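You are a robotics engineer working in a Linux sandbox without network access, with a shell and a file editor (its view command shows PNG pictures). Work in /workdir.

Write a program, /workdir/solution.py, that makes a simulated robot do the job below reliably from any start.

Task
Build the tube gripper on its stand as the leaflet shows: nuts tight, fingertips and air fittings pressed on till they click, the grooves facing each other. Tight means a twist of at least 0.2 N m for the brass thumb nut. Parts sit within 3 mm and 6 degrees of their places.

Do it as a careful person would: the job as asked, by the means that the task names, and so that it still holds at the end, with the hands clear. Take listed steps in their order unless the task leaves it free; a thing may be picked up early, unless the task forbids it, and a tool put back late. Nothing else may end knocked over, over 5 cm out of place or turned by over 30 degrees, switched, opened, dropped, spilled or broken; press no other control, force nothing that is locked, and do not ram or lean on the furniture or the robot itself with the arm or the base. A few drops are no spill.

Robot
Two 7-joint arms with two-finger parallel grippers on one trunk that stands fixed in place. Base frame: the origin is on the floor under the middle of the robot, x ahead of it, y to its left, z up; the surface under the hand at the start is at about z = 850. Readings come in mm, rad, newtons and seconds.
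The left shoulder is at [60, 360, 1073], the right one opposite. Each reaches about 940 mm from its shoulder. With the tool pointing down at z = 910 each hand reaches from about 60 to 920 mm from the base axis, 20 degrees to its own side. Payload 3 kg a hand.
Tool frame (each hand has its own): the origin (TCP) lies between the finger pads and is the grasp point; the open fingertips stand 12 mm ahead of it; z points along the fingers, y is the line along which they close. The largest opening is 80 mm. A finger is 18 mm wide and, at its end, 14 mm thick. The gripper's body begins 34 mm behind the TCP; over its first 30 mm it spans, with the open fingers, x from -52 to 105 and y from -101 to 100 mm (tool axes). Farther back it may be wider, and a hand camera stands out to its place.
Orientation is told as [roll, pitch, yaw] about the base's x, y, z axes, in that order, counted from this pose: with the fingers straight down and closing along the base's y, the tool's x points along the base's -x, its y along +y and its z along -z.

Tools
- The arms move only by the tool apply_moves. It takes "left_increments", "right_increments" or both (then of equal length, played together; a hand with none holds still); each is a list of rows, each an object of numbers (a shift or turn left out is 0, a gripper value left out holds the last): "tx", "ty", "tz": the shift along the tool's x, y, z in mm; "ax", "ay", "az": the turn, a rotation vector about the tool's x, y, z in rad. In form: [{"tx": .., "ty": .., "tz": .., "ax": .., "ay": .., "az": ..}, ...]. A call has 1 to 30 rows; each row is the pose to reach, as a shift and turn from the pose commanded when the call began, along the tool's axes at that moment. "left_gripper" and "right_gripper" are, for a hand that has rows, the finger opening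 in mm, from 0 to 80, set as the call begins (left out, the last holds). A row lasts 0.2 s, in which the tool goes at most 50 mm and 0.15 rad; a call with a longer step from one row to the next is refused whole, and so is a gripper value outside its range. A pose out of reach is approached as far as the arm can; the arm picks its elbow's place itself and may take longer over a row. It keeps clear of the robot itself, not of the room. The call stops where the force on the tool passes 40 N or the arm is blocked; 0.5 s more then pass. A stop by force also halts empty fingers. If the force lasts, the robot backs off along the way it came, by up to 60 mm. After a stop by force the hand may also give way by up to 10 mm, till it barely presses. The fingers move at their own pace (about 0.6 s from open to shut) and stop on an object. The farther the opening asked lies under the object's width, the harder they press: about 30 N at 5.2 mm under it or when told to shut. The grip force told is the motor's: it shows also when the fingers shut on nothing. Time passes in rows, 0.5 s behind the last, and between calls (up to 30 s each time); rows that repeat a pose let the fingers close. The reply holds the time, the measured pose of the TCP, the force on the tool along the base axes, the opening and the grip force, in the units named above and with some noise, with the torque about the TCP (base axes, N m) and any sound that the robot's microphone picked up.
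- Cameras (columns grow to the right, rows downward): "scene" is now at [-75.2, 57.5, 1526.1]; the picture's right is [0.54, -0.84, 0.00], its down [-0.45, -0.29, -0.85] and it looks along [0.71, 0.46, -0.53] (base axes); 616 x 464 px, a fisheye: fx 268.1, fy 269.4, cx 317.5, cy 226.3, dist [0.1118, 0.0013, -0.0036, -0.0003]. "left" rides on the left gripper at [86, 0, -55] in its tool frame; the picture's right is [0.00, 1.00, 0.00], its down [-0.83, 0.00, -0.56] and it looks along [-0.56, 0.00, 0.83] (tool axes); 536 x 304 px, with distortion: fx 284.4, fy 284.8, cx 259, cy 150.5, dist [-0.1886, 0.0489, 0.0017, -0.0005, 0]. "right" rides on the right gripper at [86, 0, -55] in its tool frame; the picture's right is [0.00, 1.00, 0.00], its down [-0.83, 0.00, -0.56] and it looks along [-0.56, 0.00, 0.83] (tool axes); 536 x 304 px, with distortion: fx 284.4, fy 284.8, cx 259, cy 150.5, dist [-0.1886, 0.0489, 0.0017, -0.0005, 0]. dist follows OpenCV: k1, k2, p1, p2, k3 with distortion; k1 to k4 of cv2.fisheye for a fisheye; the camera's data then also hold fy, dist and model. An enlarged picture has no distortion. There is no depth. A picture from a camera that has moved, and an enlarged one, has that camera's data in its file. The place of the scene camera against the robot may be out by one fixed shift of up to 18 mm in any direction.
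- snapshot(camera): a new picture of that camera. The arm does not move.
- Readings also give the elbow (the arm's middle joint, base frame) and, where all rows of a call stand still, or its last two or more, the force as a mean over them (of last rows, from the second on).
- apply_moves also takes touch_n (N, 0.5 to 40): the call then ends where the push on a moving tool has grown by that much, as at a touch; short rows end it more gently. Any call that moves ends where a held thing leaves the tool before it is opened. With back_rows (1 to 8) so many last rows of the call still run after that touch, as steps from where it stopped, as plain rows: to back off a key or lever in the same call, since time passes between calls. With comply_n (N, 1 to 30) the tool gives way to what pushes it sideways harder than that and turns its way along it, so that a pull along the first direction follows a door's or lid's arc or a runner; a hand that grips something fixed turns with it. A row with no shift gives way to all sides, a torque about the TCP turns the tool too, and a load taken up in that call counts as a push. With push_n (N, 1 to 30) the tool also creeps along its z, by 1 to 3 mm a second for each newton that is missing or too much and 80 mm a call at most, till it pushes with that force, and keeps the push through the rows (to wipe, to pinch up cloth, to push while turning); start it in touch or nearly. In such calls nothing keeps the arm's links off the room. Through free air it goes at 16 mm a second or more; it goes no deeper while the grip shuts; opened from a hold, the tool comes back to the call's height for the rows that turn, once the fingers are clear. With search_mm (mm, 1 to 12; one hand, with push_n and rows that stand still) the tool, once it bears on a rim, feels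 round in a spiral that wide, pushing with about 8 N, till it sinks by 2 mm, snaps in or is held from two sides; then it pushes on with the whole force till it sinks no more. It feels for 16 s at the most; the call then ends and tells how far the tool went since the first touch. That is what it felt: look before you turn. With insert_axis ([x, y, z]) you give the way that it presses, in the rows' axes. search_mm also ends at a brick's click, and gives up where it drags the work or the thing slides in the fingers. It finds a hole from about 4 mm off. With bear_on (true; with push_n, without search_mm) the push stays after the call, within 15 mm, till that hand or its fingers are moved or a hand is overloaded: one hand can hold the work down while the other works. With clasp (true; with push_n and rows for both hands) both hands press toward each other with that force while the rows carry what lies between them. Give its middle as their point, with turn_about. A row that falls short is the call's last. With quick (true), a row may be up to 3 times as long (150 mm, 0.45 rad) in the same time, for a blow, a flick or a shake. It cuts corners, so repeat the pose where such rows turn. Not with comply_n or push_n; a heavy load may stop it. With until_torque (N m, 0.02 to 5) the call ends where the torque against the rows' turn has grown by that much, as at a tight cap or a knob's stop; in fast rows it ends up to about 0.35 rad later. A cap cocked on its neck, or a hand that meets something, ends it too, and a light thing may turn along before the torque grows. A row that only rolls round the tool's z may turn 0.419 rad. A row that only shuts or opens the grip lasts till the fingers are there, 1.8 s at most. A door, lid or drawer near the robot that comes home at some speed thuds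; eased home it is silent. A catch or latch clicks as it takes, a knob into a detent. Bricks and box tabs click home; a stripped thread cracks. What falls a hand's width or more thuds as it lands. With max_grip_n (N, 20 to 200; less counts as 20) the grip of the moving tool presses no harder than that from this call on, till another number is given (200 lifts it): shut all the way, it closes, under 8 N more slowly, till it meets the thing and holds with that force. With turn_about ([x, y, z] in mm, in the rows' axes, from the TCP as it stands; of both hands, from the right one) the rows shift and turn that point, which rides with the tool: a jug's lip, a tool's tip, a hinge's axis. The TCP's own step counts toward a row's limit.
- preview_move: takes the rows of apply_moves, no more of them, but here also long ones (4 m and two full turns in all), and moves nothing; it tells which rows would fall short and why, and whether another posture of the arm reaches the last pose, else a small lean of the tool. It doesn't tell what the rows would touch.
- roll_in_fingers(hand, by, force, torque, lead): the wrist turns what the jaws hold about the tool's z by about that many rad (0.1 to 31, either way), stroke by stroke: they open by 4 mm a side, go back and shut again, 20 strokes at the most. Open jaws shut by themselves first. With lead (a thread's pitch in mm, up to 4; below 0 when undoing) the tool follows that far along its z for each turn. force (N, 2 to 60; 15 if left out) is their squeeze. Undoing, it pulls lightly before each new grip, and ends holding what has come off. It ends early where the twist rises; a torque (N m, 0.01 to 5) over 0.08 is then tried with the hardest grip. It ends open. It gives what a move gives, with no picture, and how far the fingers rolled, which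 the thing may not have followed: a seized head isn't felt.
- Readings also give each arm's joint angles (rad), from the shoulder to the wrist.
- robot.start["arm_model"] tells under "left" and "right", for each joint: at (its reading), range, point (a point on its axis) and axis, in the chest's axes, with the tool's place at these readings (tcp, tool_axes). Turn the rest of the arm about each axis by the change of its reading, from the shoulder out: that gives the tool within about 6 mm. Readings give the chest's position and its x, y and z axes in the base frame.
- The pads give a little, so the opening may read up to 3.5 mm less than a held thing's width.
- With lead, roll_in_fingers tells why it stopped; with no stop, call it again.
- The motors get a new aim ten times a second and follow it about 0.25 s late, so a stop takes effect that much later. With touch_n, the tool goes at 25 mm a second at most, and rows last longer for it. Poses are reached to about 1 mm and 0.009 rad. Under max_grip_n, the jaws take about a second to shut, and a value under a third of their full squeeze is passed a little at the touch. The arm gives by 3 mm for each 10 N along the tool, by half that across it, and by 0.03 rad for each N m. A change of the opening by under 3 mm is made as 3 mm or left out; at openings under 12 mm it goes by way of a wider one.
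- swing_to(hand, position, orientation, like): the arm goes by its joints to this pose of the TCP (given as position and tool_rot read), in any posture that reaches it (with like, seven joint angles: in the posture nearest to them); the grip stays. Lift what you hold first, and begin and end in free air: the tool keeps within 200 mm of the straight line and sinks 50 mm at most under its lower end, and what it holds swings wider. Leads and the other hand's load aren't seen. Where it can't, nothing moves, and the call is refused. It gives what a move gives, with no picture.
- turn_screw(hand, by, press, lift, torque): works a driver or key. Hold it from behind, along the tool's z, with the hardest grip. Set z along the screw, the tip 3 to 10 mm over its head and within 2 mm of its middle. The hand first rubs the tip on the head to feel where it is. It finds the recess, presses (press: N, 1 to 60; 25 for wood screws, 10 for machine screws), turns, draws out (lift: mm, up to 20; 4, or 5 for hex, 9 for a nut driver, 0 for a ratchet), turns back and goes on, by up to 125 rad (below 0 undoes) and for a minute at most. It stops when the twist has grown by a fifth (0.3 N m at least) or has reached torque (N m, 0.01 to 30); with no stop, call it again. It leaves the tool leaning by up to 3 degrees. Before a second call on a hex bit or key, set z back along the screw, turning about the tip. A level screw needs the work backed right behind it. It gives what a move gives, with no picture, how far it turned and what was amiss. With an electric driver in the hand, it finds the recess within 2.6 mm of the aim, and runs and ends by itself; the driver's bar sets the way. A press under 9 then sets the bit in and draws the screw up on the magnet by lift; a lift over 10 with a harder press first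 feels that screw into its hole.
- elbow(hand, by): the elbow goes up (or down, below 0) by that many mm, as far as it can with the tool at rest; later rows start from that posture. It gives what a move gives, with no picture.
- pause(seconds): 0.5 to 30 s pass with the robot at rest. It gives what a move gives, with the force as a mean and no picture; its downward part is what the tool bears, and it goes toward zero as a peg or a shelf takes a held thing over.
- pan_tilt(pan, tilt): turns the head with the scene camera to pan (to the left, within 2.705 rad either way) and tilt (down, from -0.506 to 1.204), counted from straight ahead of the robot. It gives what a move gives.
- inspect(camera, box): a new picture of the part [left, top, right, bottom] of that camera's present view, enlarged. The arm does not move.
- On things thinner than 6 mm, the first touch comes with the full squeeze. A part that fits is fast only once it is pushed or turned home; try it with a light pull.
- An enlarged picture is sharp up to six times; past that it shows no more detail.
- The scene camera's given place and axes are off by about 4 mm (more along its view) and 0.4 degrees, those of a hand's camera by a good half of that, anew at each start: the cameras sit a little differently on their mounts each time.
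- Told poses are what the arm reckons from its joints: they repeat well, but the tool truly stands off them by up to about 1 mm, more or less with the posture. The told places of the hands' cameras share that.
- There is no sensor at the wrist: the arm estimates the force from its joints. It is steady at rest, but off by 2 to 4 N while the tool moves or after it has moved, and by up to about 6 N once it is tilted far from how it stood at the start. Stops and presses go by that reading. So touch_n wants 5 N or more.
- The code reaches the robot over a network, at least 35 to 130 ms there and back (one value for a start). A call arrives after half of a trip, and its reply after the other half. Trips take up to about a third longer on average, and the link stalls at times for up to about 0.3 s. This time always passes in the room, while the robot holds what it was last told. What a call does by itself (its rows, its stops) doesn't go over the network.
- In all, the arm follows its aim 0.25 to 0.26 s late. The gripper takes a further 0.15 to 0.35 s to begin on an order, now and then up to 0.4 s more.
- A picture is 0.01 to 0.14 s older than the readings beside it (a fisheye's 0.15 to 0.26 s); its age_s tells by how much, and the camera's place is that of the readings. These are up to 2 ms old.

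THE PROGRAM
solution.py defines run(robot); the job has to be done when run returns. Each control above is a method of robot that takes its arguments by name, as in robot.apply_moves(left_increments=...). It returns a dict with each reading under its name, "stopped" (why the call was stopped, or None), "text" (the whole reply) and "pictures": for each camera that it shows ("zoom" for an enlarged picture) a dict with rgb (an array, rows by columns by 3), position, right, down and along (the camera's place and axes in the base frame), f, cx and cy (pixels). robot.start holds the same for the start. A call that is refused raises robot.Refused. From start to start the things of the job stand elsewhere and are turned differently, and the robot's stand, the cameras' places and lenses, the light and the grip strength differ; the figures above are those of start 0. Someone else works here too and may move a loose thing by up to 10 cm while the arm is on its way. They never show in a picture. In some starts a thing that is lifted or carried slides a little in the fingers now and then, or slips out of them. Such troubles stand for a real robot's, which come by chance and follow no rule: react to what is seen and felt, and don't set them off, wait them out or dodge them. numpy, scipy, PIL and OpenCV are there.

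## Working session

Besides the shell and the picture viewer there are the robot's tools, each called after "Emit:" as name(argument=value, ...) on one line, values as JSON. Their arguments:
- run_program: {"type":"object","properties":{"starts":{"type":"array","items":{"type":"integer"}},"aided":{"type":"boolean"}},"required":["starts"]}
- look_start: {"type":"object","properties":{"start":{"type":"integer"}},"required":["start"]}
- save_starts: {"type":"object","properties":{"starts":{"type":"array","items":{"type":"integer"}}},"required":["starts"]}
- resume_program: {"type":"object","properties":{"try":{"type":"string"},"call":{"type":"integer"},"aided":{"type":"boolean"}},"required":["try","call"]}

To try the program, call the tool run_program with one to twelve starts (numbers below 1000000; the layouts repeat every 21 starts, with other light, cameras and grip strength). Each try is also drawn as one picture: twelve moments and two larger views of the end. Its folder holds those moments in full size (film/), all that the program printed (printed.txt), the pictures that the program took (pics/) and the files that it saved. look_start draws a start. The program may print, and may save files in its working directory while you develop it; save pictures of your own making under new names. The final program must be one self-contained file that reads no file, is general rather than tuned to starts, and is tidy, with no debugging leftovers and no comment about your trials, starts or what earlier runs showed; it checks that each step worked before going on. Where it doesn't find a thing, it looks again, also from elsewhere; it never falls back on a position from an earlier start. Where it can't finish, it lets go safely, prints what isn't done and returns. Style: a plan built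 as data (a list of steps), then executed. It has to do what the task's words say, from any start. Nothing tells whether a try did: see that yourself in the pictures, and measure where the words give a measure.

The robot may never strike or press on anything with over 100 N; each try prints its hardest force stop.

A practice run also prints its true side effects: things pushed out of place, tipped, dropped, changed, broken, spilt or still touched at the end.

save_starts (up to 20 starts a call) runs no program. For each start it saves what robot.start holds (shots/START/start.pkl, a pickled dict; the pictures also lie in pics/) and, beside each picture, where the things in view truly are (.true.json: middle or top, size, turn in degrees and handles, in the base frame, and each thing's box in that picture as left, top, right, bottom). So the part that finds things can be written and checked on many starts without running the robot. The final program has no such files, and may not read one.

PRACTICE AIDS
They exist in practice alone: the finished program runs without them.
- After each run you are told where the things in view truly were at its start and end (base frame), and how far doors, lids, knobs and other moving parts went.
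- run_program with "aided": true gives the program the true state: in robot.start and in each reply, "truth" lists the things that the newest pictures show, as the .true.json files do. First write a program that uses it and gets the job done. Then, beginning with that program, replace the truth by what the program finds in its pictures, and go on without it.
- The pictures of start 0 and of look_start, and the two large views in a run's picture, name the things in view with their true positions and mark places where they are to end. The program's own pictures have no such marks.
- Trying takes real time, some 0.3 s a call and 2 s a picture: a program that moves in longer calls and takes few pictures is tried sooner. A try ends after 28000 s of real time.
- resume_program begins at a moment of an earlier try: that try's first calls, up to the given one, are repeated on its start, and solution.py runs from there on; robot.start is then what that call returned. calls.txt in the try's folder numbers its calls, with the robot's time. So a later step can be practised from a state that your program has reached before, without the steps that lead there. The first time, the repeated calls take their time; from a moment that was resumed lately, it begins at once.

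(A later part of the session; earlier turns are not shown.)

View /tmp/a.png

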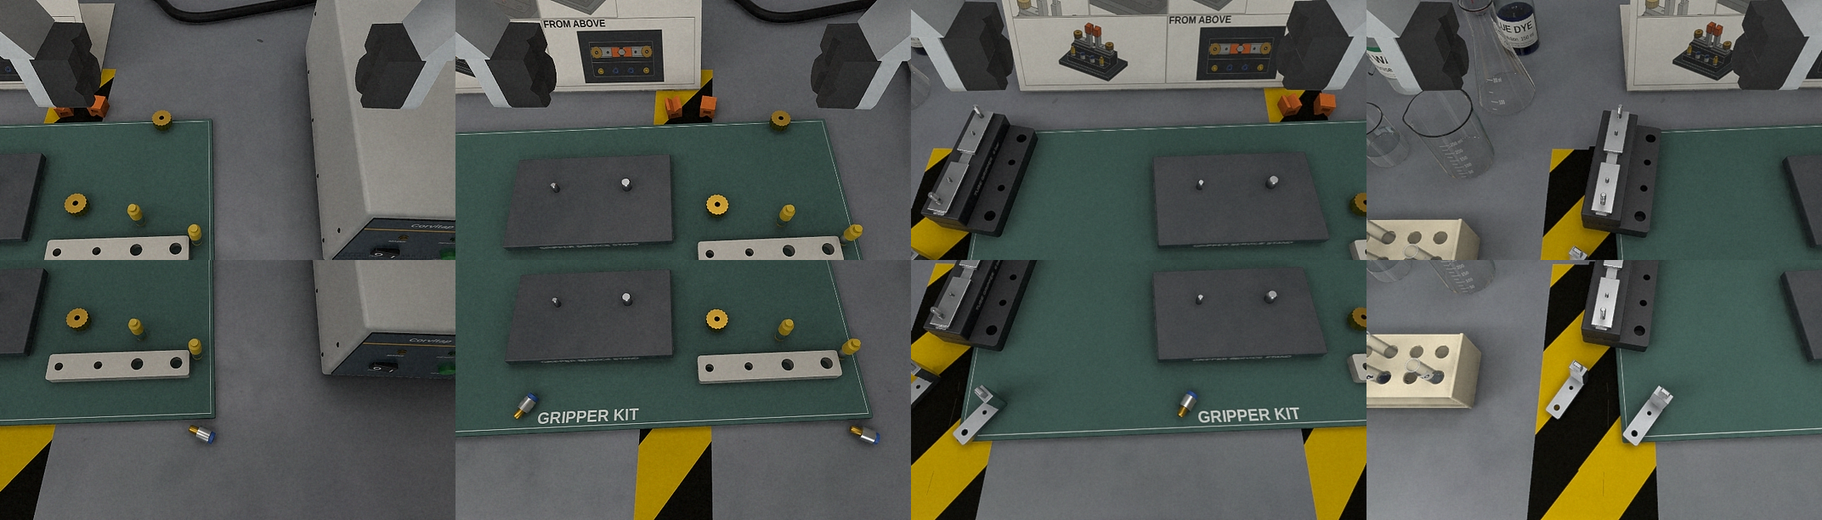

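View /tmp/b.png

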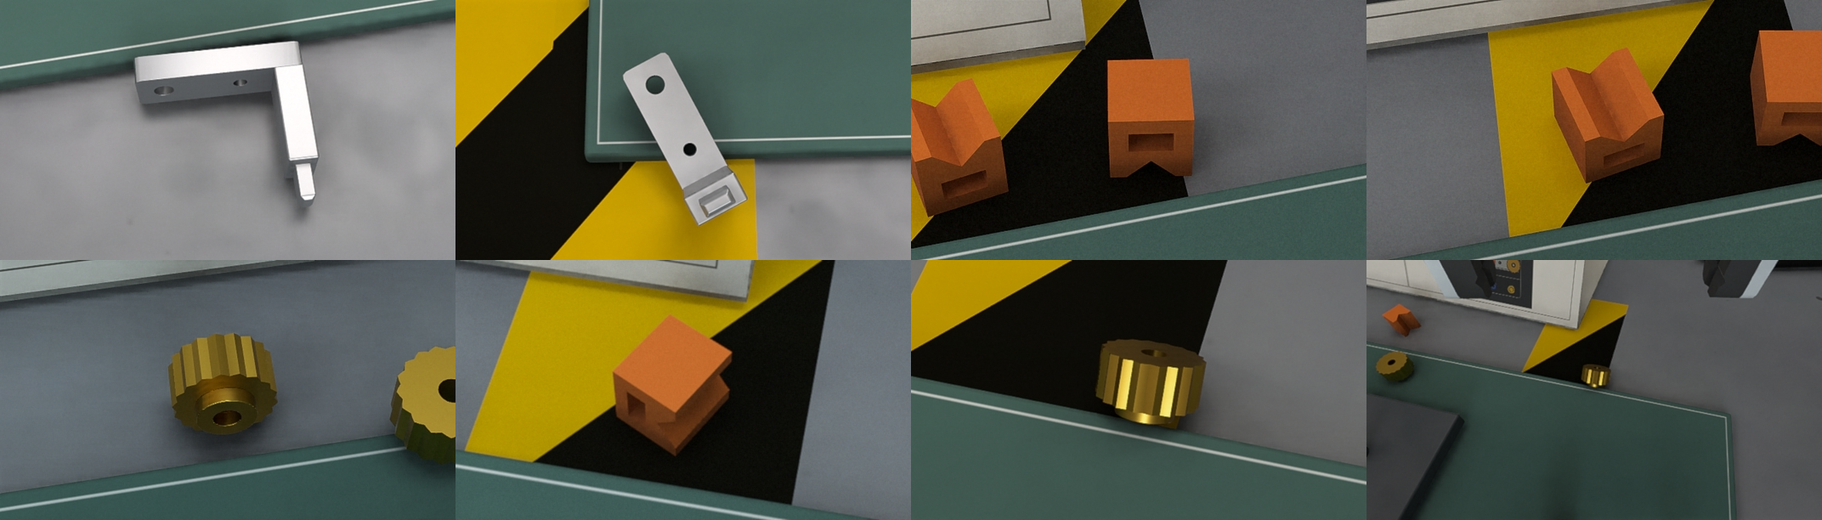

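Emit:
run_program(starts=[0,1,2,5,6,8,10,11,12,15,16,17], aided=true)

```text
start 0: the program crashed; ended at 86 s after 117 calls; force stops 0; side effects: none; picture: runs/008_start0/film.png
truly, at the start (base frame, mm): service stand middle [782.0, 154.0, 873.0], turned -89.0 degrees; gripper body middle [840.0, 390.0, 891.0], turned -22.0 degrees; gripper finger middle [609.0, 423.0, 877.0], turned 99.0 degrees; jaw sensor middle [739.0, -145.0, 879.0], turned -31.0 degrees; gripper finger middle [660.0, 144.0, 885.0], turned 121.0 degrees; jaw sensor middle [619.0, -85.0, 871.0], turned -56.0 degrees; grooved fingertip middle [786.0, -53.0, 869.0], turned -79.0 degrees; brass thumb nut middle [798.0, -124.0, 866.0], turned 55.0 degrees; air fitting middle [683.0, 88.0, 865.0], turned 68.0 degrees; grooved fingertip middle [761.0, 18.0, 869.0], turned -174.0 degrees; brass thumb nut middle [879.0, 154.0, 866.0], turned 101.0 degrees; air fitting middle [850.0, -146.0, 865.0], turned -94.0 degrees
truly, at the end (base frame, mm): service stand middle [782.0, 154.0, 873.0], turned -89.0 degrees; gripper body middle [840.0, 390.0, 891.0], turned -22.0 degrees; gripper finger middle [609.0, 423.0, 877.0], turned 99.0 degrees; jaw sensor middle [739.0, -145.0, 879.0], turned -31.0 degrees; gripper finger middle [660.0, 144.0, 885.0], turned 121.0 degrees; jaw sensor middle [619.0, -85.0, 871.0], turned -56.0 degrees; grooved fingertip middle [786.0, -53.0, 869.0], turned -79.0 degrees; brass thumb nut middle [798.0, -124.0, 866.0], turned 55.0 degrees; air fitting middle [683.0, 88.0, 865.0], turned 68.0 degrees; grooved fingertip middle [761.0, 18.0, 869.0], turned -174.0 degrees; brass thumb nut middle [879.0, 154.0, 866.0], turned 101.0 degrees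; air fitting middle [850.0, -146.0, 865.0], turned -94.0 degrees; blank tube middle [671.0, 626.0, 905.0], turned -90.0 degrees; sample tube middle [671.0, 678.0, 905.0], turned -90.0 degrees
Traceback (most recent call last):
  File "solution.py", line 51, in run
    (swing if i==0 else line)(h,P)
    ~~~~~~~~~~~~~~~~~~~~~~~~~^^^^^
  File "solution.py", line 23, in swing
    robot.swing_to(hand=h,position=T[:3,3].tolist(),orientation=to_angles(T).tolist(),like=q[0].tolist())
    ~~~~~~~~~~~~~~^^^^^^^^^^^^^^^^^^^^^^^^^^^^^^^^^^^^^^^^^^^^^^^^^^^^^^^^^^^^^^^^^^^^^^^^^^^^^^^^^^^^^^^
Refused: it found no way there; nothing moved

start 1: the program ran to its end; ended at 155 s after 203 calls; force stops 0; side effects: none; picture: runs/008_start1/film.png
truly, at the start (base frame, mm): service stand middle [664.0, 109.0, 873.0], turned -91.0 degrees; gripper body middle [738.0, 354.0, 891.0], turned -148.0 degrees; gripper finger middle [588.0, 243.0, 885.0], turned 40.0 degrees; jaw sensor middle [551.0, -133.0, 879.0], turned -109.0 degrees; gripper finger middle [493.0, 350.0, 859.0], turned 111.0 degrees; jaw sensor middle [538.0, 69.0, 879.0], turned -136.0 degrees; grooved fingertip middle [757.0, 89.0, 869.0], turned 102.0 degrees; brass thumb nut middle [640.0, -73.0, 866.0], turned -81.0 degrees; air fitting middle [595.0, -250.0, 857.0], turned 160.0 degrees; grooved fingertip middle [774.0, -1.0, 869.0], turned 106.0 degrees; brass thumb nut middle [836.0, -67.0, 858.0], turned 110.0 degrees; air fitting middle [566.0, -186.0, 865.0], turned 48.0 degrees; gripper kit board middle [656.0, 109.0, 860.0], turned -91.0 degrees
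truly, at the end (base frame, mm): service stand middle [664.0, 109.0, 873.0], turned -91.0 degrees; gripper body middle [738.0, 354.0, 891.0], turned -148.0 degrees; gripper finger middle [588.0, 243.0, 885.0], turned 40.0 degrees; jaw sensor middle [551.0, -133.0, 879.0], turned -109.0 degrees; gripper finger middle [493.0, 350.0, 859.0], turned 111.0 degrees; jaw sensor middle [538.0, 69.0, 879.0], turned -136.0 degrees; grooved fingertip middle [757.0, 89.0, 869.0], turned 102.0 degrees; brass thumb nut middle [640.0, -73.0, 866.0], turned -81.0 degrees; air fitting middle [595.0, -250.0, 857.0], turned 160.0 degrees; grooved fingertip middle [774.0, -1.0, 869.0], turned 106.0 degrees; brass thumb nut middle [836.0, -67.0, 858.0], turned 110.0 degrees; air fitting middle [566.0, -186.0, 865.0], turned 48.0 degrees; blank tube middle [571.0, 576.0, 905.0], turned -90.0 degrees; sample tube middle [571.0, 628.0, 905.0], turned -90.0 degrees; glass test tube middle [597.0, 627.0, 905.0], turned -90.0 degrees; cream tube rack middle [585.0, 640.0, 881.0], turned -90.0 degrees
[0.345 0.377 0.387 2.09  2.57  2.653] [0.951 1.043 1.157 5.588 7.    9.33 ] 179.99237203598022

start 2: the program ran to its end; ended at 158 s after 200 calls; force stops 0; side effects: none; picture: runs/008_start2/film.png
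truly, at the start (base frame, mm): service stand middle [676.0, 143.0, 873.0], turned -93.0 degrees; gripper body middle [747.0, 385.0, 891.0], turned 73.0 degrees; gripper finger middle [607.0, 344.0, 885.0], turned 59.0 degrees; jaw sensor middle [547.0, 27.0, 879.0], turned -43.0 degrees; gripper finger middle [593.0, 281.0, 885.0], turned -31.0 degrees; jaw sensor middle [621.0, -252.0, 871.0], turned 56.0 degrees; grooved fingertip middle [684.0, -13.0, 869.0], turned 35.0 degrees; brass thumb nut middle [769.0, -47.0, 866.0], turned 77.0 degrees; air fitting middle [558.0, 109.0, 865.0], turned 161.0 degrees; grooved fingertip middle [641.0, -105.0, 869.0], turned 54.0 degrees; brass thumb nut middle [787.0, 146.0, 866.0], turned 4.0 degrees; air fitting middle [577.0, -174.0, 857.0], turned -107.0 degrees; blank tube middle [571.0, 576.0, 905.0], turned -90.0 degrees; gripper kit board middle [668.0, 143.0, 860.0], turned -93.0 degrees; sample tube middle [571.0, 628.0, 905.0], turned -90.0 degrees; glass test tube middle [597.0, 627.0, 905.0], turned -90.0 degrees
truly, at the end (base frame, mm): service stand middle [676.0, 143.0, 873.0], turned -93.0 degrees; gripper body middle [747.0, 385.0, 891.0], turned 73.0 degrees; gripper finger middle [607.0, 344.0, 885.0], turned 59.0 degrees; jaw sensor middle [547.0, 27.0, 879.0], turned -43.0 degrees; gripper finger middle [593.0, 281.0, 885.0], turned -31.0 degrees; jaw sensor middle [621.0, -252.0, 871.0], turned 56.0 degrees; grooved fingertip middle [684.0, -13.0, 869.0], turned 35.0 degrees; brass thumb nut middle [769.0, -47.0, 866.0], turned 77.0 degrees; air fitting middle [558.0, 109.0, 865.0], turned 161.0 degrees; grooved fingertip middle [641.0, -105.0, 869.0], turned 54.0 degrees; brass thumb nut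 middle [787.0, 146.0, 866.0], turned 4.0 degrees; air fitting middle [577.0, -174.0, 857.0], turned -107.0 degrees; blank tube middle [571.0, 576.0, 905.0], turned -90.0 degrees; sample tube middle [571.0, 628.0, 905.0], turned -90.0 degrees; glass test tube middle [597.0, 627.0, 905.0], turned -90.0 degrees; cream tube rack middle [585.0, 640.0, 881.0], turned -90.0 degrees
[0.352 0.43  0.406 1.697 2.532 2.936] [0.869 1.581 1.289 6.85  7.    8.9  ] 183.03047275543213

start 5: the program ran to its end; ended at 157 s after 206 calls; force stops 0; side effects: none; picture: runs/008_start5/film.png
truly, at the start (base frame, mm): service stand middle [618.0, 60.0, 873.0], turned -90.0 degrees; gripper body middle [654.0, 308.0, 891.0], turned -61.0 degrees; gripper finger middle [513.0, 264.0, 885.0], turned 91.0 degrees; jaw sensor middle [500.0, -132.0, 879.0], turned -114.0 degrees; gripper finger middle [521.0, 162.0, 885.0], turned 117.0 degrees; jaw sensor middle [720.0, -232.0, 879.0], turned 144.0 degrees; grooved fingertip middle [727.0, 95.0, 869.0], turned -79.0 degrees; brass thumb nut middle [731.0, -13.0, 866.0], turned -135.0 degrees; air fitting middle [474.0, 32.0, 859.0], turned -162.0 degrees; grooved fingertip middle [668.0, -229.0, 869.0], turned -166.0 degrees; brass thumb nut middle [668.0, -133.0, 866.0], turned -153.0 degrees; air fitting middle [588.0, 180.0, 865.0], turned 36.0 degrees; gripper kit board middle [610.0, 60.0, 860.0], turned -90.0 degrees; gripper leaflet middle [892.0, 125.0, 983.0], turned -95.0 degrees
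truly, at the end (base frame, mm): service stand middle [618.0, 60.0, 873.0], turned -90.0 degrees; gripper body middle [654.0, 308.0, 891.0], turned -61.0 degrees; gripper finger middle [513.0, 264.0, 885.0], turned 91.0 degrees; jaw sensor middle [500.0, -132.0, 879.0], turned -114.0 degrees; gripper finger middle [521.0, 162.0, 885.0], turned 117.0 degrees; jaw sensor middle [720.0, -232.0, 879.0], turned 144.0 degrees; grooved fingertip middle [727.0, 95.0, 869.0], turned -79.0 degrees; brass thumb nut middle [731.0, -13.0, 866.0], turned -135.0 degrees; air fitting middle [474.0, 32.0, 859.0], turned -162.0 degrees; grooved fingertip middle [668.0, -229.0, 869.0], turned -166.0 degrees; brass thumb nut middle [668.0, -133.0, 866.0], turned -153.0 degrees; air fitting middle [588.0, 180.0, 865.0], turned 36.0 degrees; sample tube middle [521.0, 578.0, 905.0], turned -90.0 degrees; cream tube rack middle [535.0, 590.0, 881.0], turned -90.0 degrees; lab beaker middle [680.0, 540.0, 897.0], turned -70.0 degrees
[0.313 0.472 0.319 2.419 2.333 2.727] [0.716 2.11  0.889 7.    6.01  6.921] 181.53051161766052

start 6: the program ran to its end; ended at 165 s after 203 calls; force stops 0; side effects: none; picture: runs/008_start6/film.png
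truly, at the start (base frame, mm): service stand middle [668.0, -40.0, 873.0], turned -90.0 degrees; gripper body middle [729.0, 152.0, 891.0], turned -70.0 degrees; gripper finger middle [513.0, 227.0, 877.0], turned 77.0 degrees; jaw sensor middle [553.0, -1.0, 879.0], turned 167.0 degrees; gripper finger middle [600.0, 332.0, 877.0], turned 33.0 degrees; jaw sensor middle [593.0, -348.0, 879.0], turned 40.0 degrees; grooved fingertip middle [816.0, -73.0, 861.0], turned 108.0 degrees; brass thumb nut middle [831.0, -290.0, 858.0], turned 116.0 degrees; air fitting middle [510.0, 139.0, 857.0], turned 6.0 degrees; grooved fingertip middle [771.0, 13.0, 869.0], turned 99.0 degrees; brass thumb nut middle [679.0, -281.0, 866.0], turned 83.0 degrees; air fitting middle [565.0, -154.0, 865.0], turned 92.0 degrees; blank tube middle [571.0, 426.0, 905.0], turned -90.0 degrees; gripper kit board middle [660.0, -40.0, 860.0], turned -90.0 degrees; sample tube middle [571.0, 478.0, 905.0], turned -90.0 degrees; glass test tube middle [597.0, 477.0, 905.0], turned -90.0 degrees
truly, at the end (base frame, mm): service stand middle [668.0, -40.0, 873.0], turned -90.0 degrees; gripper body middle [729.0, 152.0, 891.0], turned -70.0 degrees; gripper finger middle [513.0, 227.0, 877.0], turned 77.0 degrees; jaw sensor middle [553.0, -1.0, 879.0], turned 167.0 degrees; gripper finger middle [600.0, 332.0, 877.0], turned 33.0 degrees; jaw sensor middle [593.0, -348.0, 879.0], turned 40.0 degrees; grooved fingertip middle [816.0, -73.0, 861.0], turned 108.0 degrees; brass thumb nut middle [831.0, -290.0, 858.0], turned 116.0 degrees; air fitting middle [510.0, 139.0, 857.0], turned 6.0 degrees; grooved fingertip middle [771.0, 13.0, 869.0], turned 99.0 degrees; brass thumb nut middle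 [679.0, -281.0, 866.0], turned 83.0 degrees; air fitting middle [565.0, -154.0, 865.0], turned 92.0 degrees; sample tube middle [571.0, 478.0, 905.0], turned -90.0 degrees; blank tube middle [571.0, 426.0, 905.0], turned -90.0 degrees; glass test tube middle [597.0, 477.0, 905.0], turned -90.0 degrees; cream tube rack middle [585.0, 490.0, 881.0], turned -90.0 degrees
[0.416 0.478 0.323 2.868 2.068 2.387] [0.995 2.424 1.182 8.663 5.    6.921] 178.7754738330841

start 8: the program ran to its end; ended at 149 s after 200 calls; force stops 0; side effects: none; picture: runs/008_start8/film.png
truly, at the start (base frame, mm): service stand middle [618.0, 210.0, 873.0], turned -90.0 degrees; gripper body middle [699.0, 487.0, 891.0], turned -96.0 degrees; gripper finger middle [501.0, 463.0, 885.0], turned 123.0 degrees; jaw sensor middle [575.0, 31.0, 879.0], turned -137.0 degrees; gripper finger middle [486.0, 328.0, 885.0], turned -93.0 degrees; jaw sensor middle [486.0, -29.0, 879.0], turned 17.0 degrees; grooved fingertip middle [770.0, 67.0, 861.0], turned 115.0 degrees; brass thumb nut middle [635.0, 373.0, 866.0], turned 129.0 degrees; air fitting middle [552.0, -140.0, 857.0], turned 22.0 degrees; grooved fingertip middle [754.0, -79.0, 859.0], turned 91.0 degrees; brass thumb nut middle [765.0, 252.0, 858.0], turned 16.0 degrees; air fitting middle [603.0, -96.0, 865.0], turned -17.0 degrees; gripper kit board middle [610.0, 210.0, 860.0], turned -90.0 degrees; gripper leaflet middle [902.0, 296.0, 983.0], turned -90.0 degrees
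truly, at the end (base frame, mm): service stand middle [618.0, 210.0, 873.0], turned -90.0 degrees; gripper body middle [699.0, 487.0, 891.0], turned -96.0 degrees; gripper finger middle [501.0, 463.0, 885.0], turned 123.0 degrees; jaw sensor middle [575.0, 31.0, 879.0], turned -137.0 degrees; gripper finger middle [486.0, 328.0, 885.0], turned -93.0 degrees; jaw sensor middle [486.0, -29.0, 879.0], turned 17.0 degrees; grooved fingertip middle [770.0, 67.0, 861.0], turned 115.0 degrees; brass thumb nut middle [635.0, 373.0, 866.0], turned 129.0 degrees; air fitting middle [552.0, -140.0, 857.0], turned 22.0 degrees; grooved fingertip middle [754.0, -79.0, 859.0], turned 91.0 degrees; brass thumb nut middle [765.0, 252.0, 858.0], turned 16.0 degrees; air fitting middle [603.0, -96.0, 865.0], turned -17.0 degrees; cream tube rack middle [535.0, 740.0, 881.0], turned -90.0 degrees
[0.317 0.48  0.351 2.091 3.267 1.667] [0.835 1.7   0.869 6.468 9.001 5.655] 165.22995018959045

start 10: the program ran to its end; ended at 146 s after 200 calls; force stops 0; side effects: none; picture: runs/008_start10/film.png
truly, at the start (base frame, mm): service stand middle [618.0, 210.0, 873.0], turned -90.0 degrees; gripper body middle [694.0, 405.0, 891.0], turned -170.0 degrees; gripper finger middle [490.0, 511.0, 885.0], turned 120.0 degrees; jaw sensor middle [509.0, 266.0, 879.0], turned -46.0 degrees; gripper finger middle [508.0, 210.0, 885.0], turned -160.0 degrees; jaw sensor middle [470.0, -11.0, 871.0], turned -21.0 degrees; grooved fingertip middle [782.0, -77.0, 861.0], turned -26.0 degrees; brass thumb nut middle [635.0, -14.0, 866.0], turned 47.0 degrees; air fitting middle [549.0, -85.0, 865.0], turned -160.0 degrees; grooved fingertip middle [603.0, 40.0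, 869.0], turned -44.0 degrees; brass thumb nut middle [704.0, -43.0, 866.0], turned -19.0 degrees; air fitting middle [605.0, -92.0, 865.0], turned 50.0 degrees; gripper kit board middle [610.0, 210.0, 860.0], turned -90.0 degrees; blank tube middle [521.0, 676.0, 905.0], turned -90.0 degrees; glass test tube middle [547.0, 727.0, 905.0], turned -90.0 degrees; lab beaker middle [680.0, 690.0, 897.0], turned -70.0 degrees
truly, at the end (base frame, mm): service stand middle [618.0, 210.0, 873.0], turned -90.0 degrees; gripper body middle [694.0, 405.0, 891.0], turned -170.0 degrees; gripper finger middle [490.0, 511.0, 885.0], turned 120.0 degrees; jaw sensor middle [509.0, 266.0, 879.0], turned -46.0 degrees; gripper finger middle [508.0, 210.0, 885.0], turned -160.0 degrees; jaw sensor middle [470.0, -11.0, 871.0], turned -21.0 degrees; grooved fingertip middle [782.0, -77.0, 861.0], turned -26.0 degrees; brass thumb nut middle [635.0, -14.0, 866.0], turned 47.0 degrees; air fitting middle [549.0, -85.0, 865.0], turned -160.0 degrees; grooved fingertip middle [603.0, 40.0, 869.0], turned -44.0 degrees; brass thumb nut middle [704.0, -43.0, 866.0], turned -19.0 degrees; air fitting middle [605.0, -92.0, 865.0], turned 50.0 degrees; blank tube middle [521.0, 676.0, 905.0], turned -90.0 degrees; sample tube middle [521.0, 728.0, 905.0], turned -90.0 degrees; glass test tube middle [547.0, 727.0, 905.0], turned -90.0 degrees; cream tube rack middle [535.0, 740.0, 881.0], turned -90.0 degrees
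[0.376 0.346 0.319 2.482 2.2   1.905] [0.95  0.9   0.898 7.304 6.    5.936] 174.9608051776886

start 11: the program ran to its end; ended at 145 s after 203 calls; force stops 0; side effects: none; picture: runs/008_start11/film.png
truly, at the start (base frame, mm): service stand middle [668.0, 60.0, 873.0], turned -90.0 degrees; gripper body middle [686.0, 398.0, 889.0], turned -169.0 degrees; gripper finger middle [568.0, 57.0, 885.0], turned 3.0 degrees; jaw sensor middle [724.0, -290.0, 871.0], turned -44.0 degrees; gripper finger middle [564.0, 271.0, 885.0], turned -127.0 degrees; jaw sensor middle [553.0, 114.0, 879.0], turned -116.0 degrees; grooved fingertip middle [803.0, 81.0, 860.0], turned 76.0 degrees; brass thumb nut middle [732.0, -220.0, 866.0], turned -56.0 degrees; air fitting middle [514.0, -56.0, 857.0], turned 28.0 degrees; grooved fingertip middle [778.0, -61.0, 869.0], turned -63.0 degrees; brass thumb nut middle [823.0, -163.0, 858.0], turned -13.0 degrees; air fitting middle [627.0, -301.0, 857.0], turned 116.0 degrees; gripper kit board middle [660.0, 60.0, 860.0], turned -90.0 degrees; blank tube middle [571.0, 526.0, 905.0], turned -90.0 degrees; gripper leaflet middle [937.0, 104.0, 983.0], turned -86.0 degrees; lab beaker middle [730.0, 540.0, 897.0], turned -70.0 degrees
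truly, at the end (base frame, mm): service stand middle [668.0, 60.0, 873.0], turned -90.0 degrees; gripper body middle [686.0, 398.0, 889.0], turned -169.0 degrees; gripper finger middle [568.0, 57.0, 885.0], turned 3.0 degrees; jaw sensor middle [724.0, -290.0, 871.0], turned -44.0 degrees; gripper finger middle [564.0, 271.0, 885.0], turned -127.0 degrees; jaw sensor middle [553.0, 114.0, 879.0], turned -116.0 degrees; grooved fingertip middle [803.0, 81.0, 860.0], turned 76.0 degrees; brass thumb nut middle [732.0, -220.0, 866.0], turned -56.0 degrees; air fitting middle [514.0, -56.0, 857.0], turned 28.0 degrees; grooved fingertip middle [778.0, -61.0, 869.0], turned -63.0 degrees; brass thumb nut middle [823.0, -163.0, 858.0], turned -13.0 degrees; air fitting middle [627.0, -301.0, 857.0], turned 116.0 degrees; blank tube middle [571.0, 526.0, 905.0], turned -90.0 degrees; sample tube middle [571.0, 578.0, 905.0], turned -90.0 degrees; cream tube rack middle [585.0, 590.0, 881.0], turned -90.0 degrees; lab beaker middle [730.0, 540.0, 897.0], turned -70.0 degrees
[0.378 0.394 0.368 2.642 2.035 2.631] [1.31  1.4   1.006 7.244 8.008 8.073] 174.84762406349182

start 12: the program ran to its end; ended at 147 s after 203 calls; force stops 0; side effects: none; picture: runs/008_start12/film.png
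truly, at the start (base frame, mm): service stand middle [653.0, 45.0, 873.0], turned -90.0 degrees; gripper body middle [704.0, 247.0, 891.0], turned 16.0 degrees; gripper finger middle [551.0, 155.0, 885.0], turned 29.0 degrees; jaw sensor middle [550.0, -122.0, 879.0], turned -146.0 degrees; gripper finger middle [654.0, 428.0, 877.0], turned -143.0 degrees; jaw sensor middle [616.0, -204.0, 879.0], turned -57.0 degrees; grooved fingertip middle [784.0, -2.0, 860.0], turned 0.0 degrees; brass thumb nut middle [737.0, -202.0, 866.0], turned -107.0 degrees; air fitting middle [549.0, 216.0, 865.0], turned -46.0 degrees; grooved fingertip middle [741.0, 137.0, 869.0], turned -53.0 degrees; brass thumb nut middle [761.0, -155.0, 866.0], turned 15.0 degrees; air fitting middle [724.0, -262.0, 865.0], turned -52.0 degrees; blank tube middle [571.0, 526.0, 905.0], turned -90.0 degrees; glass test tube middle [597.0, 577.0, 905.0], turned -90.0 degrees; sample tube middle [571.0, 578.0, 905.0], turned -90.0 degrees; lab beaker middle [730.0, 540.0, 897.0], turned -70.0 degrees
truly, at the end (base frame, mm): service stand middle [653.0, 45.0, 873.0], turned -90.0 degrees; gripper body middle [704.0, 247.0, 891.0], turned 16.0 degrees; gripper finger middle [551.0, 155.0, 885.0], turned 29.0 degrees; jaw sensor middle [550.0, -122.0, 879.0], turned -146.0 degrees; gripper finger middle [654.0, 428.0, 877.0], turned -143.0 degrees; jaw sensor middle [616.0, -204.0, 879.0], turned -57.0 degrees; grooved fingertip middle [784.0, -2.0, 860.0], turned 0.0 degrees; brass thumb nut middle [737.0, -202.0, 866.0], turned -107.0 degrees; air fitting middle [549.0, 216.0, 865.0], turned -46.0 degrees; grooved fingertip middle [741.0, 137.0, 869.0], turned -53.0 degrees; brass thumb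 nut middle [761.0, -155.0, 866.0], turned 15.0 degrees; air fitting middle [724.0, -262.0, 865.0], turned -52.0 degrees; blank tube middle [571.0, 526.0, 905.0], turned -90.0 degrees; sample tube middle [571.0, 578.0, 905.0], turned -90.0 degrees; glass test tube middle [597.0, 577.0, 905.0], turned -90.0 degrees; cream tube rack middle [585.0, 590.0, 881.0], turned -90.0 degrees
[0.33  0.425 0.328 1.935 2.666 2.445] [0.851 1.595 0.667 5.237 7.    8.805] 177.0953722000122

start 15: the program ran to its end; ended at 157 s after 203 calls; force stops 0; side effects: none; picture: runs/008_start15/film.png
truly, at the start (base frame, mm): service stand middle [618.0, 160.0, 873.0], turned -90.0 degrees; gripper body middle [684.0, 463.0, 891.0], turned 51.0 degrees; gripper finger middle [424.0, 378.0, 859.0], turned 144.0 degrees; jaw sensor middle [537.0, -130.0, 879.0], turned -8.0 degrees; gripper finger middle [453.0, 246.0, 877.0], turned -147.0 degrees; jaw sensor middle [464.0, 32.0, 871.0], turned -7.0 degrees; grooved fingertip middle [720.0, 34.0, 869.0], turned -47.0 degrees; brass thumb nut middle [756.0, 202.0, 858.0], turned -4.0 degrees; air fitting middle [523.0, 54.0, 865.0], turned -7.0 degrees; grooved fingertip middle [761.0, -74.0, 861.0], turned -150.0 degrees; brass thumb nut middle [661.0, -39.0, 866.0], turned -149.0 degrees; air fitting middle [526.0, 150.0, 865.0], turned -61.0 degrees; gripper kit board middle [610.0, 160.0, 860.0], turned -90.0 degrees
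truly, at the end (base frame, mm): service stand middle [618.0, 160.0, 873.0], turned -90.0 degrees; gripper body middle [684.0, 463.0, 891.0], turned 51.0 degrees; gripper finger middle [424.0, 378.0, 859.0], turned 144.0 degrees; jaw sensor middle [537.0, -130.0, 879.0], turned -8.0 degrees; gripper finger middle [453.0, 246.0, 877.0], turned -147.0 degrees; jaw sensor middle [464.0, 32.0, 871.0], turned -7.0 degrees; grooved fingertip middle [720.0, 34.0, 869.0], turned -47.0 degrees; brass thumb nut middle [756.0, 202.0, 858.0], turned -4.0 degrees; air fitting middle [523.0, 54.0, 865.0], turned -7.0 degrees; grooved fingertip middle [761.0, -74.0, 861.0], turned -150.0 degrees; brass thumb nut middle [661.0, -39.0, 866.0], turned -149.0 degrees; air fitting middle [526.0, 150.0, 865.0], turned -61.0 degrees; blank tube middle [521.0, 626.0, 905.0], turned -90.0 degrees; sample tube middle [521.0, 678.0, 905.0], turned -90.0 degrees; glass test tube middle [547.0, 677.0, 905.0], turned -90.0 degrees; cream tube rack middle [535.0, 690.0, 881.0], turned -90.0 degrees
[0.36  0.34  0.34  2.204 2.068 2.431] [0.758 0.9   0.822 7.965 6.011 6.921] 181.60049986839294

start 16: the program ran to its end; ended at 161 s after 203 calls; force stops 0; side effects: none; picture: runs/008_start16/film.png
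truly, at the start (base frame, mm): service stand middle [677.0, 97.0, 873.0], turned -89.0 degrees; gripper body middle [712.0, 421.0, 890.0], turned -177.0 degrees; gripper finger middle [586.0, 392.0, 885.0], turned -8.0 degrees; jaw sensor middle [568.0, 178.0, 879.0], turned 38.0 degrees; gripper finger middle [549.0, 322.0, 885.0], turned -162.0 degrees; jaw sensor middle [515.0, -62.0, 871.0], turned -38.0 degrees; grooved fingertip middle [754.0, -106.0, 869.0], turned 96.0 degrees; brass thumb nut middle [668.0, -60.0, 866.0], turned -72.0 degrees; air fitting middle [571.0, 64.0, 865.0], turned 46.0 degrees; grooved fingertip middle [787.0, 136.0, 869.0], turned 30.0 degrees; brass thumb nut middle [813.0, -101.0, 858.0], turned 48.0 degrees; air fitting middle [550.0, 13.0, 865.0], turned 18.0 degrees; gripper kit board middle [669.0, 96.0, 860.0], turned -89.0 degrees; blank tube middle [571.0, 576.0, 905.0], turned -90.0 degrees; glass test tube middle [597.0, 627.0, 905.0], turned -90.0 degrees; lab beaker middle [730.0, 590.0, 897.0], turned -70.0 degrees
truly, at the end (base frame, mm): service stand middle [677.0, 97.0, 873.0], turned -89.0 degrees; gripper body middle [712.0, 421.0, 890.0], turned -177.0 degrees; gripper finger middle [586.0, 392.0, 885.0], turned -8.0 degrees; jaw sensor middle [568.0, 178.0, 879.0], turned 38.0 degrees; gripper finger middle [549.0, 322.0, 885.0], turned -162.0 degrees; jaw sensor middle [515.0, -62.0, 871.0], turned -38.0 degrees; grooved fingertip middle [754.0, -106.0, 869.0], turned 96.0 degrees; brass thumb nut middle [668.0, -60.0, 866.0], turned -72.0 degrees; air fitting middle [571.0, 64.0, 865.0], turned 46.0 degrees; grooved fingertip middle [787.0, 136.0, 869.0], turned 30.0 degrees; brass thumb nut middle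 [813.0, -101.0, 858.0], turned 48.0 degrees; air fitting middle [550.0, 13.0, 865.0], turned 18.0 degrees; blank tube middle [571.0, 576.0, 905.0], turned -90.0 degrees; sample tube middle [571.0, 628.0, 905.0], turned -90.0 degrees; glass test tube middle [597.0, 627.0, 905.0], turned -90.0 degrees; cream tube rack middle [585.0, 640.0, 881.0], turned -90.0 degrees
[0.341 0.407 0.537 2.794 2.669 2.549] [0.983 1.351 1.516 8.213 8.    6.693] 173.6039686203003

start 17: the program crashed; ended at 106 s after 140 calls; force stops 0; side effects: none; picture: runs/008_start17/film.png
truly, at the start (base frame, mm): service stand middle [741.0, 213.0, 873.0], turned -92.0 degrees; gripper body middle [786.0, 461.0, 891.0], turned 44.0 degrees; gripper finger middle [630.0, 305.0, 885.0], turned 93.0 degrees; jaw sensor middle [742.0, -93.0, 879.0], turned -29.0 degrees; gripper finger middle [585.0, 524.0, 859.0], turned 65.0 degrees; jaw sensor middle [570.0, 86.0, 871.0], turned 26.0 degrees; grooved fingertip middle [728.0, 4.0, 869.0], turned -103.0 degrees; brass thumb nut middle [865.0, -3.0, 863.0], turned -95.0 degrees; air fitting middle [616.0, 21.0, 865.0], turned -164.0 degrees; grooved fingertip middle [762.0, 40.0, 869.0], turned 144.0 degrees; brass thumb nut middle [729.0, 89.0, 866.0], turned -108.0 degrees; air fitting middle [486.0, -124.0, 857.0], turned 33.0 degrees; gripper kit board middle [733.0, 214.0, 860.0], turned -92.0 degrees
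truly, at the end (base frame, mm): service stand middle [741.0, 213.0, 873.0], turned -92.0 degrees; gripper body middle [786.0, 461.0, 891.0], turned 44.0 degrees; gripper finger middle [630.0, 305.0, 885.0], turned 93.0 degrees; jaw sensor middle [742.0, -93.0, 879.0], turned -29.0 degrees; gripper finger middle [585.0, 524.0, 859.0], turned 65.0 degrees; jaw sensor middle [570.0, 86.0, 871.0], turned 26.0 degrees; grooved fingertip middle [728.0, 4.0, 869.0], turned -103.0 degrees; brass thumb nut middle [865.0, -3.0, 863.0], turned -95.0 degrees; air fitting middle [616.0, 21.0, 865.0], turned -164.0 degrees; grooved fingertip middle [762.0, 40.0, 869.0], turned 144.0 degrees; brass thumb nut middle [729.0, 89.0, 866.0], turned -108.0 degrees; blank tube middle [621.0, 676.0, 905.0], turned -90.0 degrees
Traceback (most recent call last):
  File "solution.py", line 51, in run
    (swing if i==0 else line)(h,P)
    ~~~~~~~~~~~~~~~~~~~~~~~~~^^^^^
  File "solution.py", line 23, in swing
    robot.swing_to(hand=h,position=T[:3,3].tolist(),orientation=to_angles(T).tolist(),like=q[0].tolist())
    ~~~~~~~~~~~~~~^^^^^^^^^^^^^^^^^^^^^^^^^^^^^^^^^^^^^^^^^^^^^^^^^^^^^^^^^^^^^^^^^^^^^^^^^^^^^^^^^^^^^^^
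Refused: it found no way there; nothing moved
```

```bash
cd /workdir; ls runs/*/data.pkl | wc -l
```

```text
14
```

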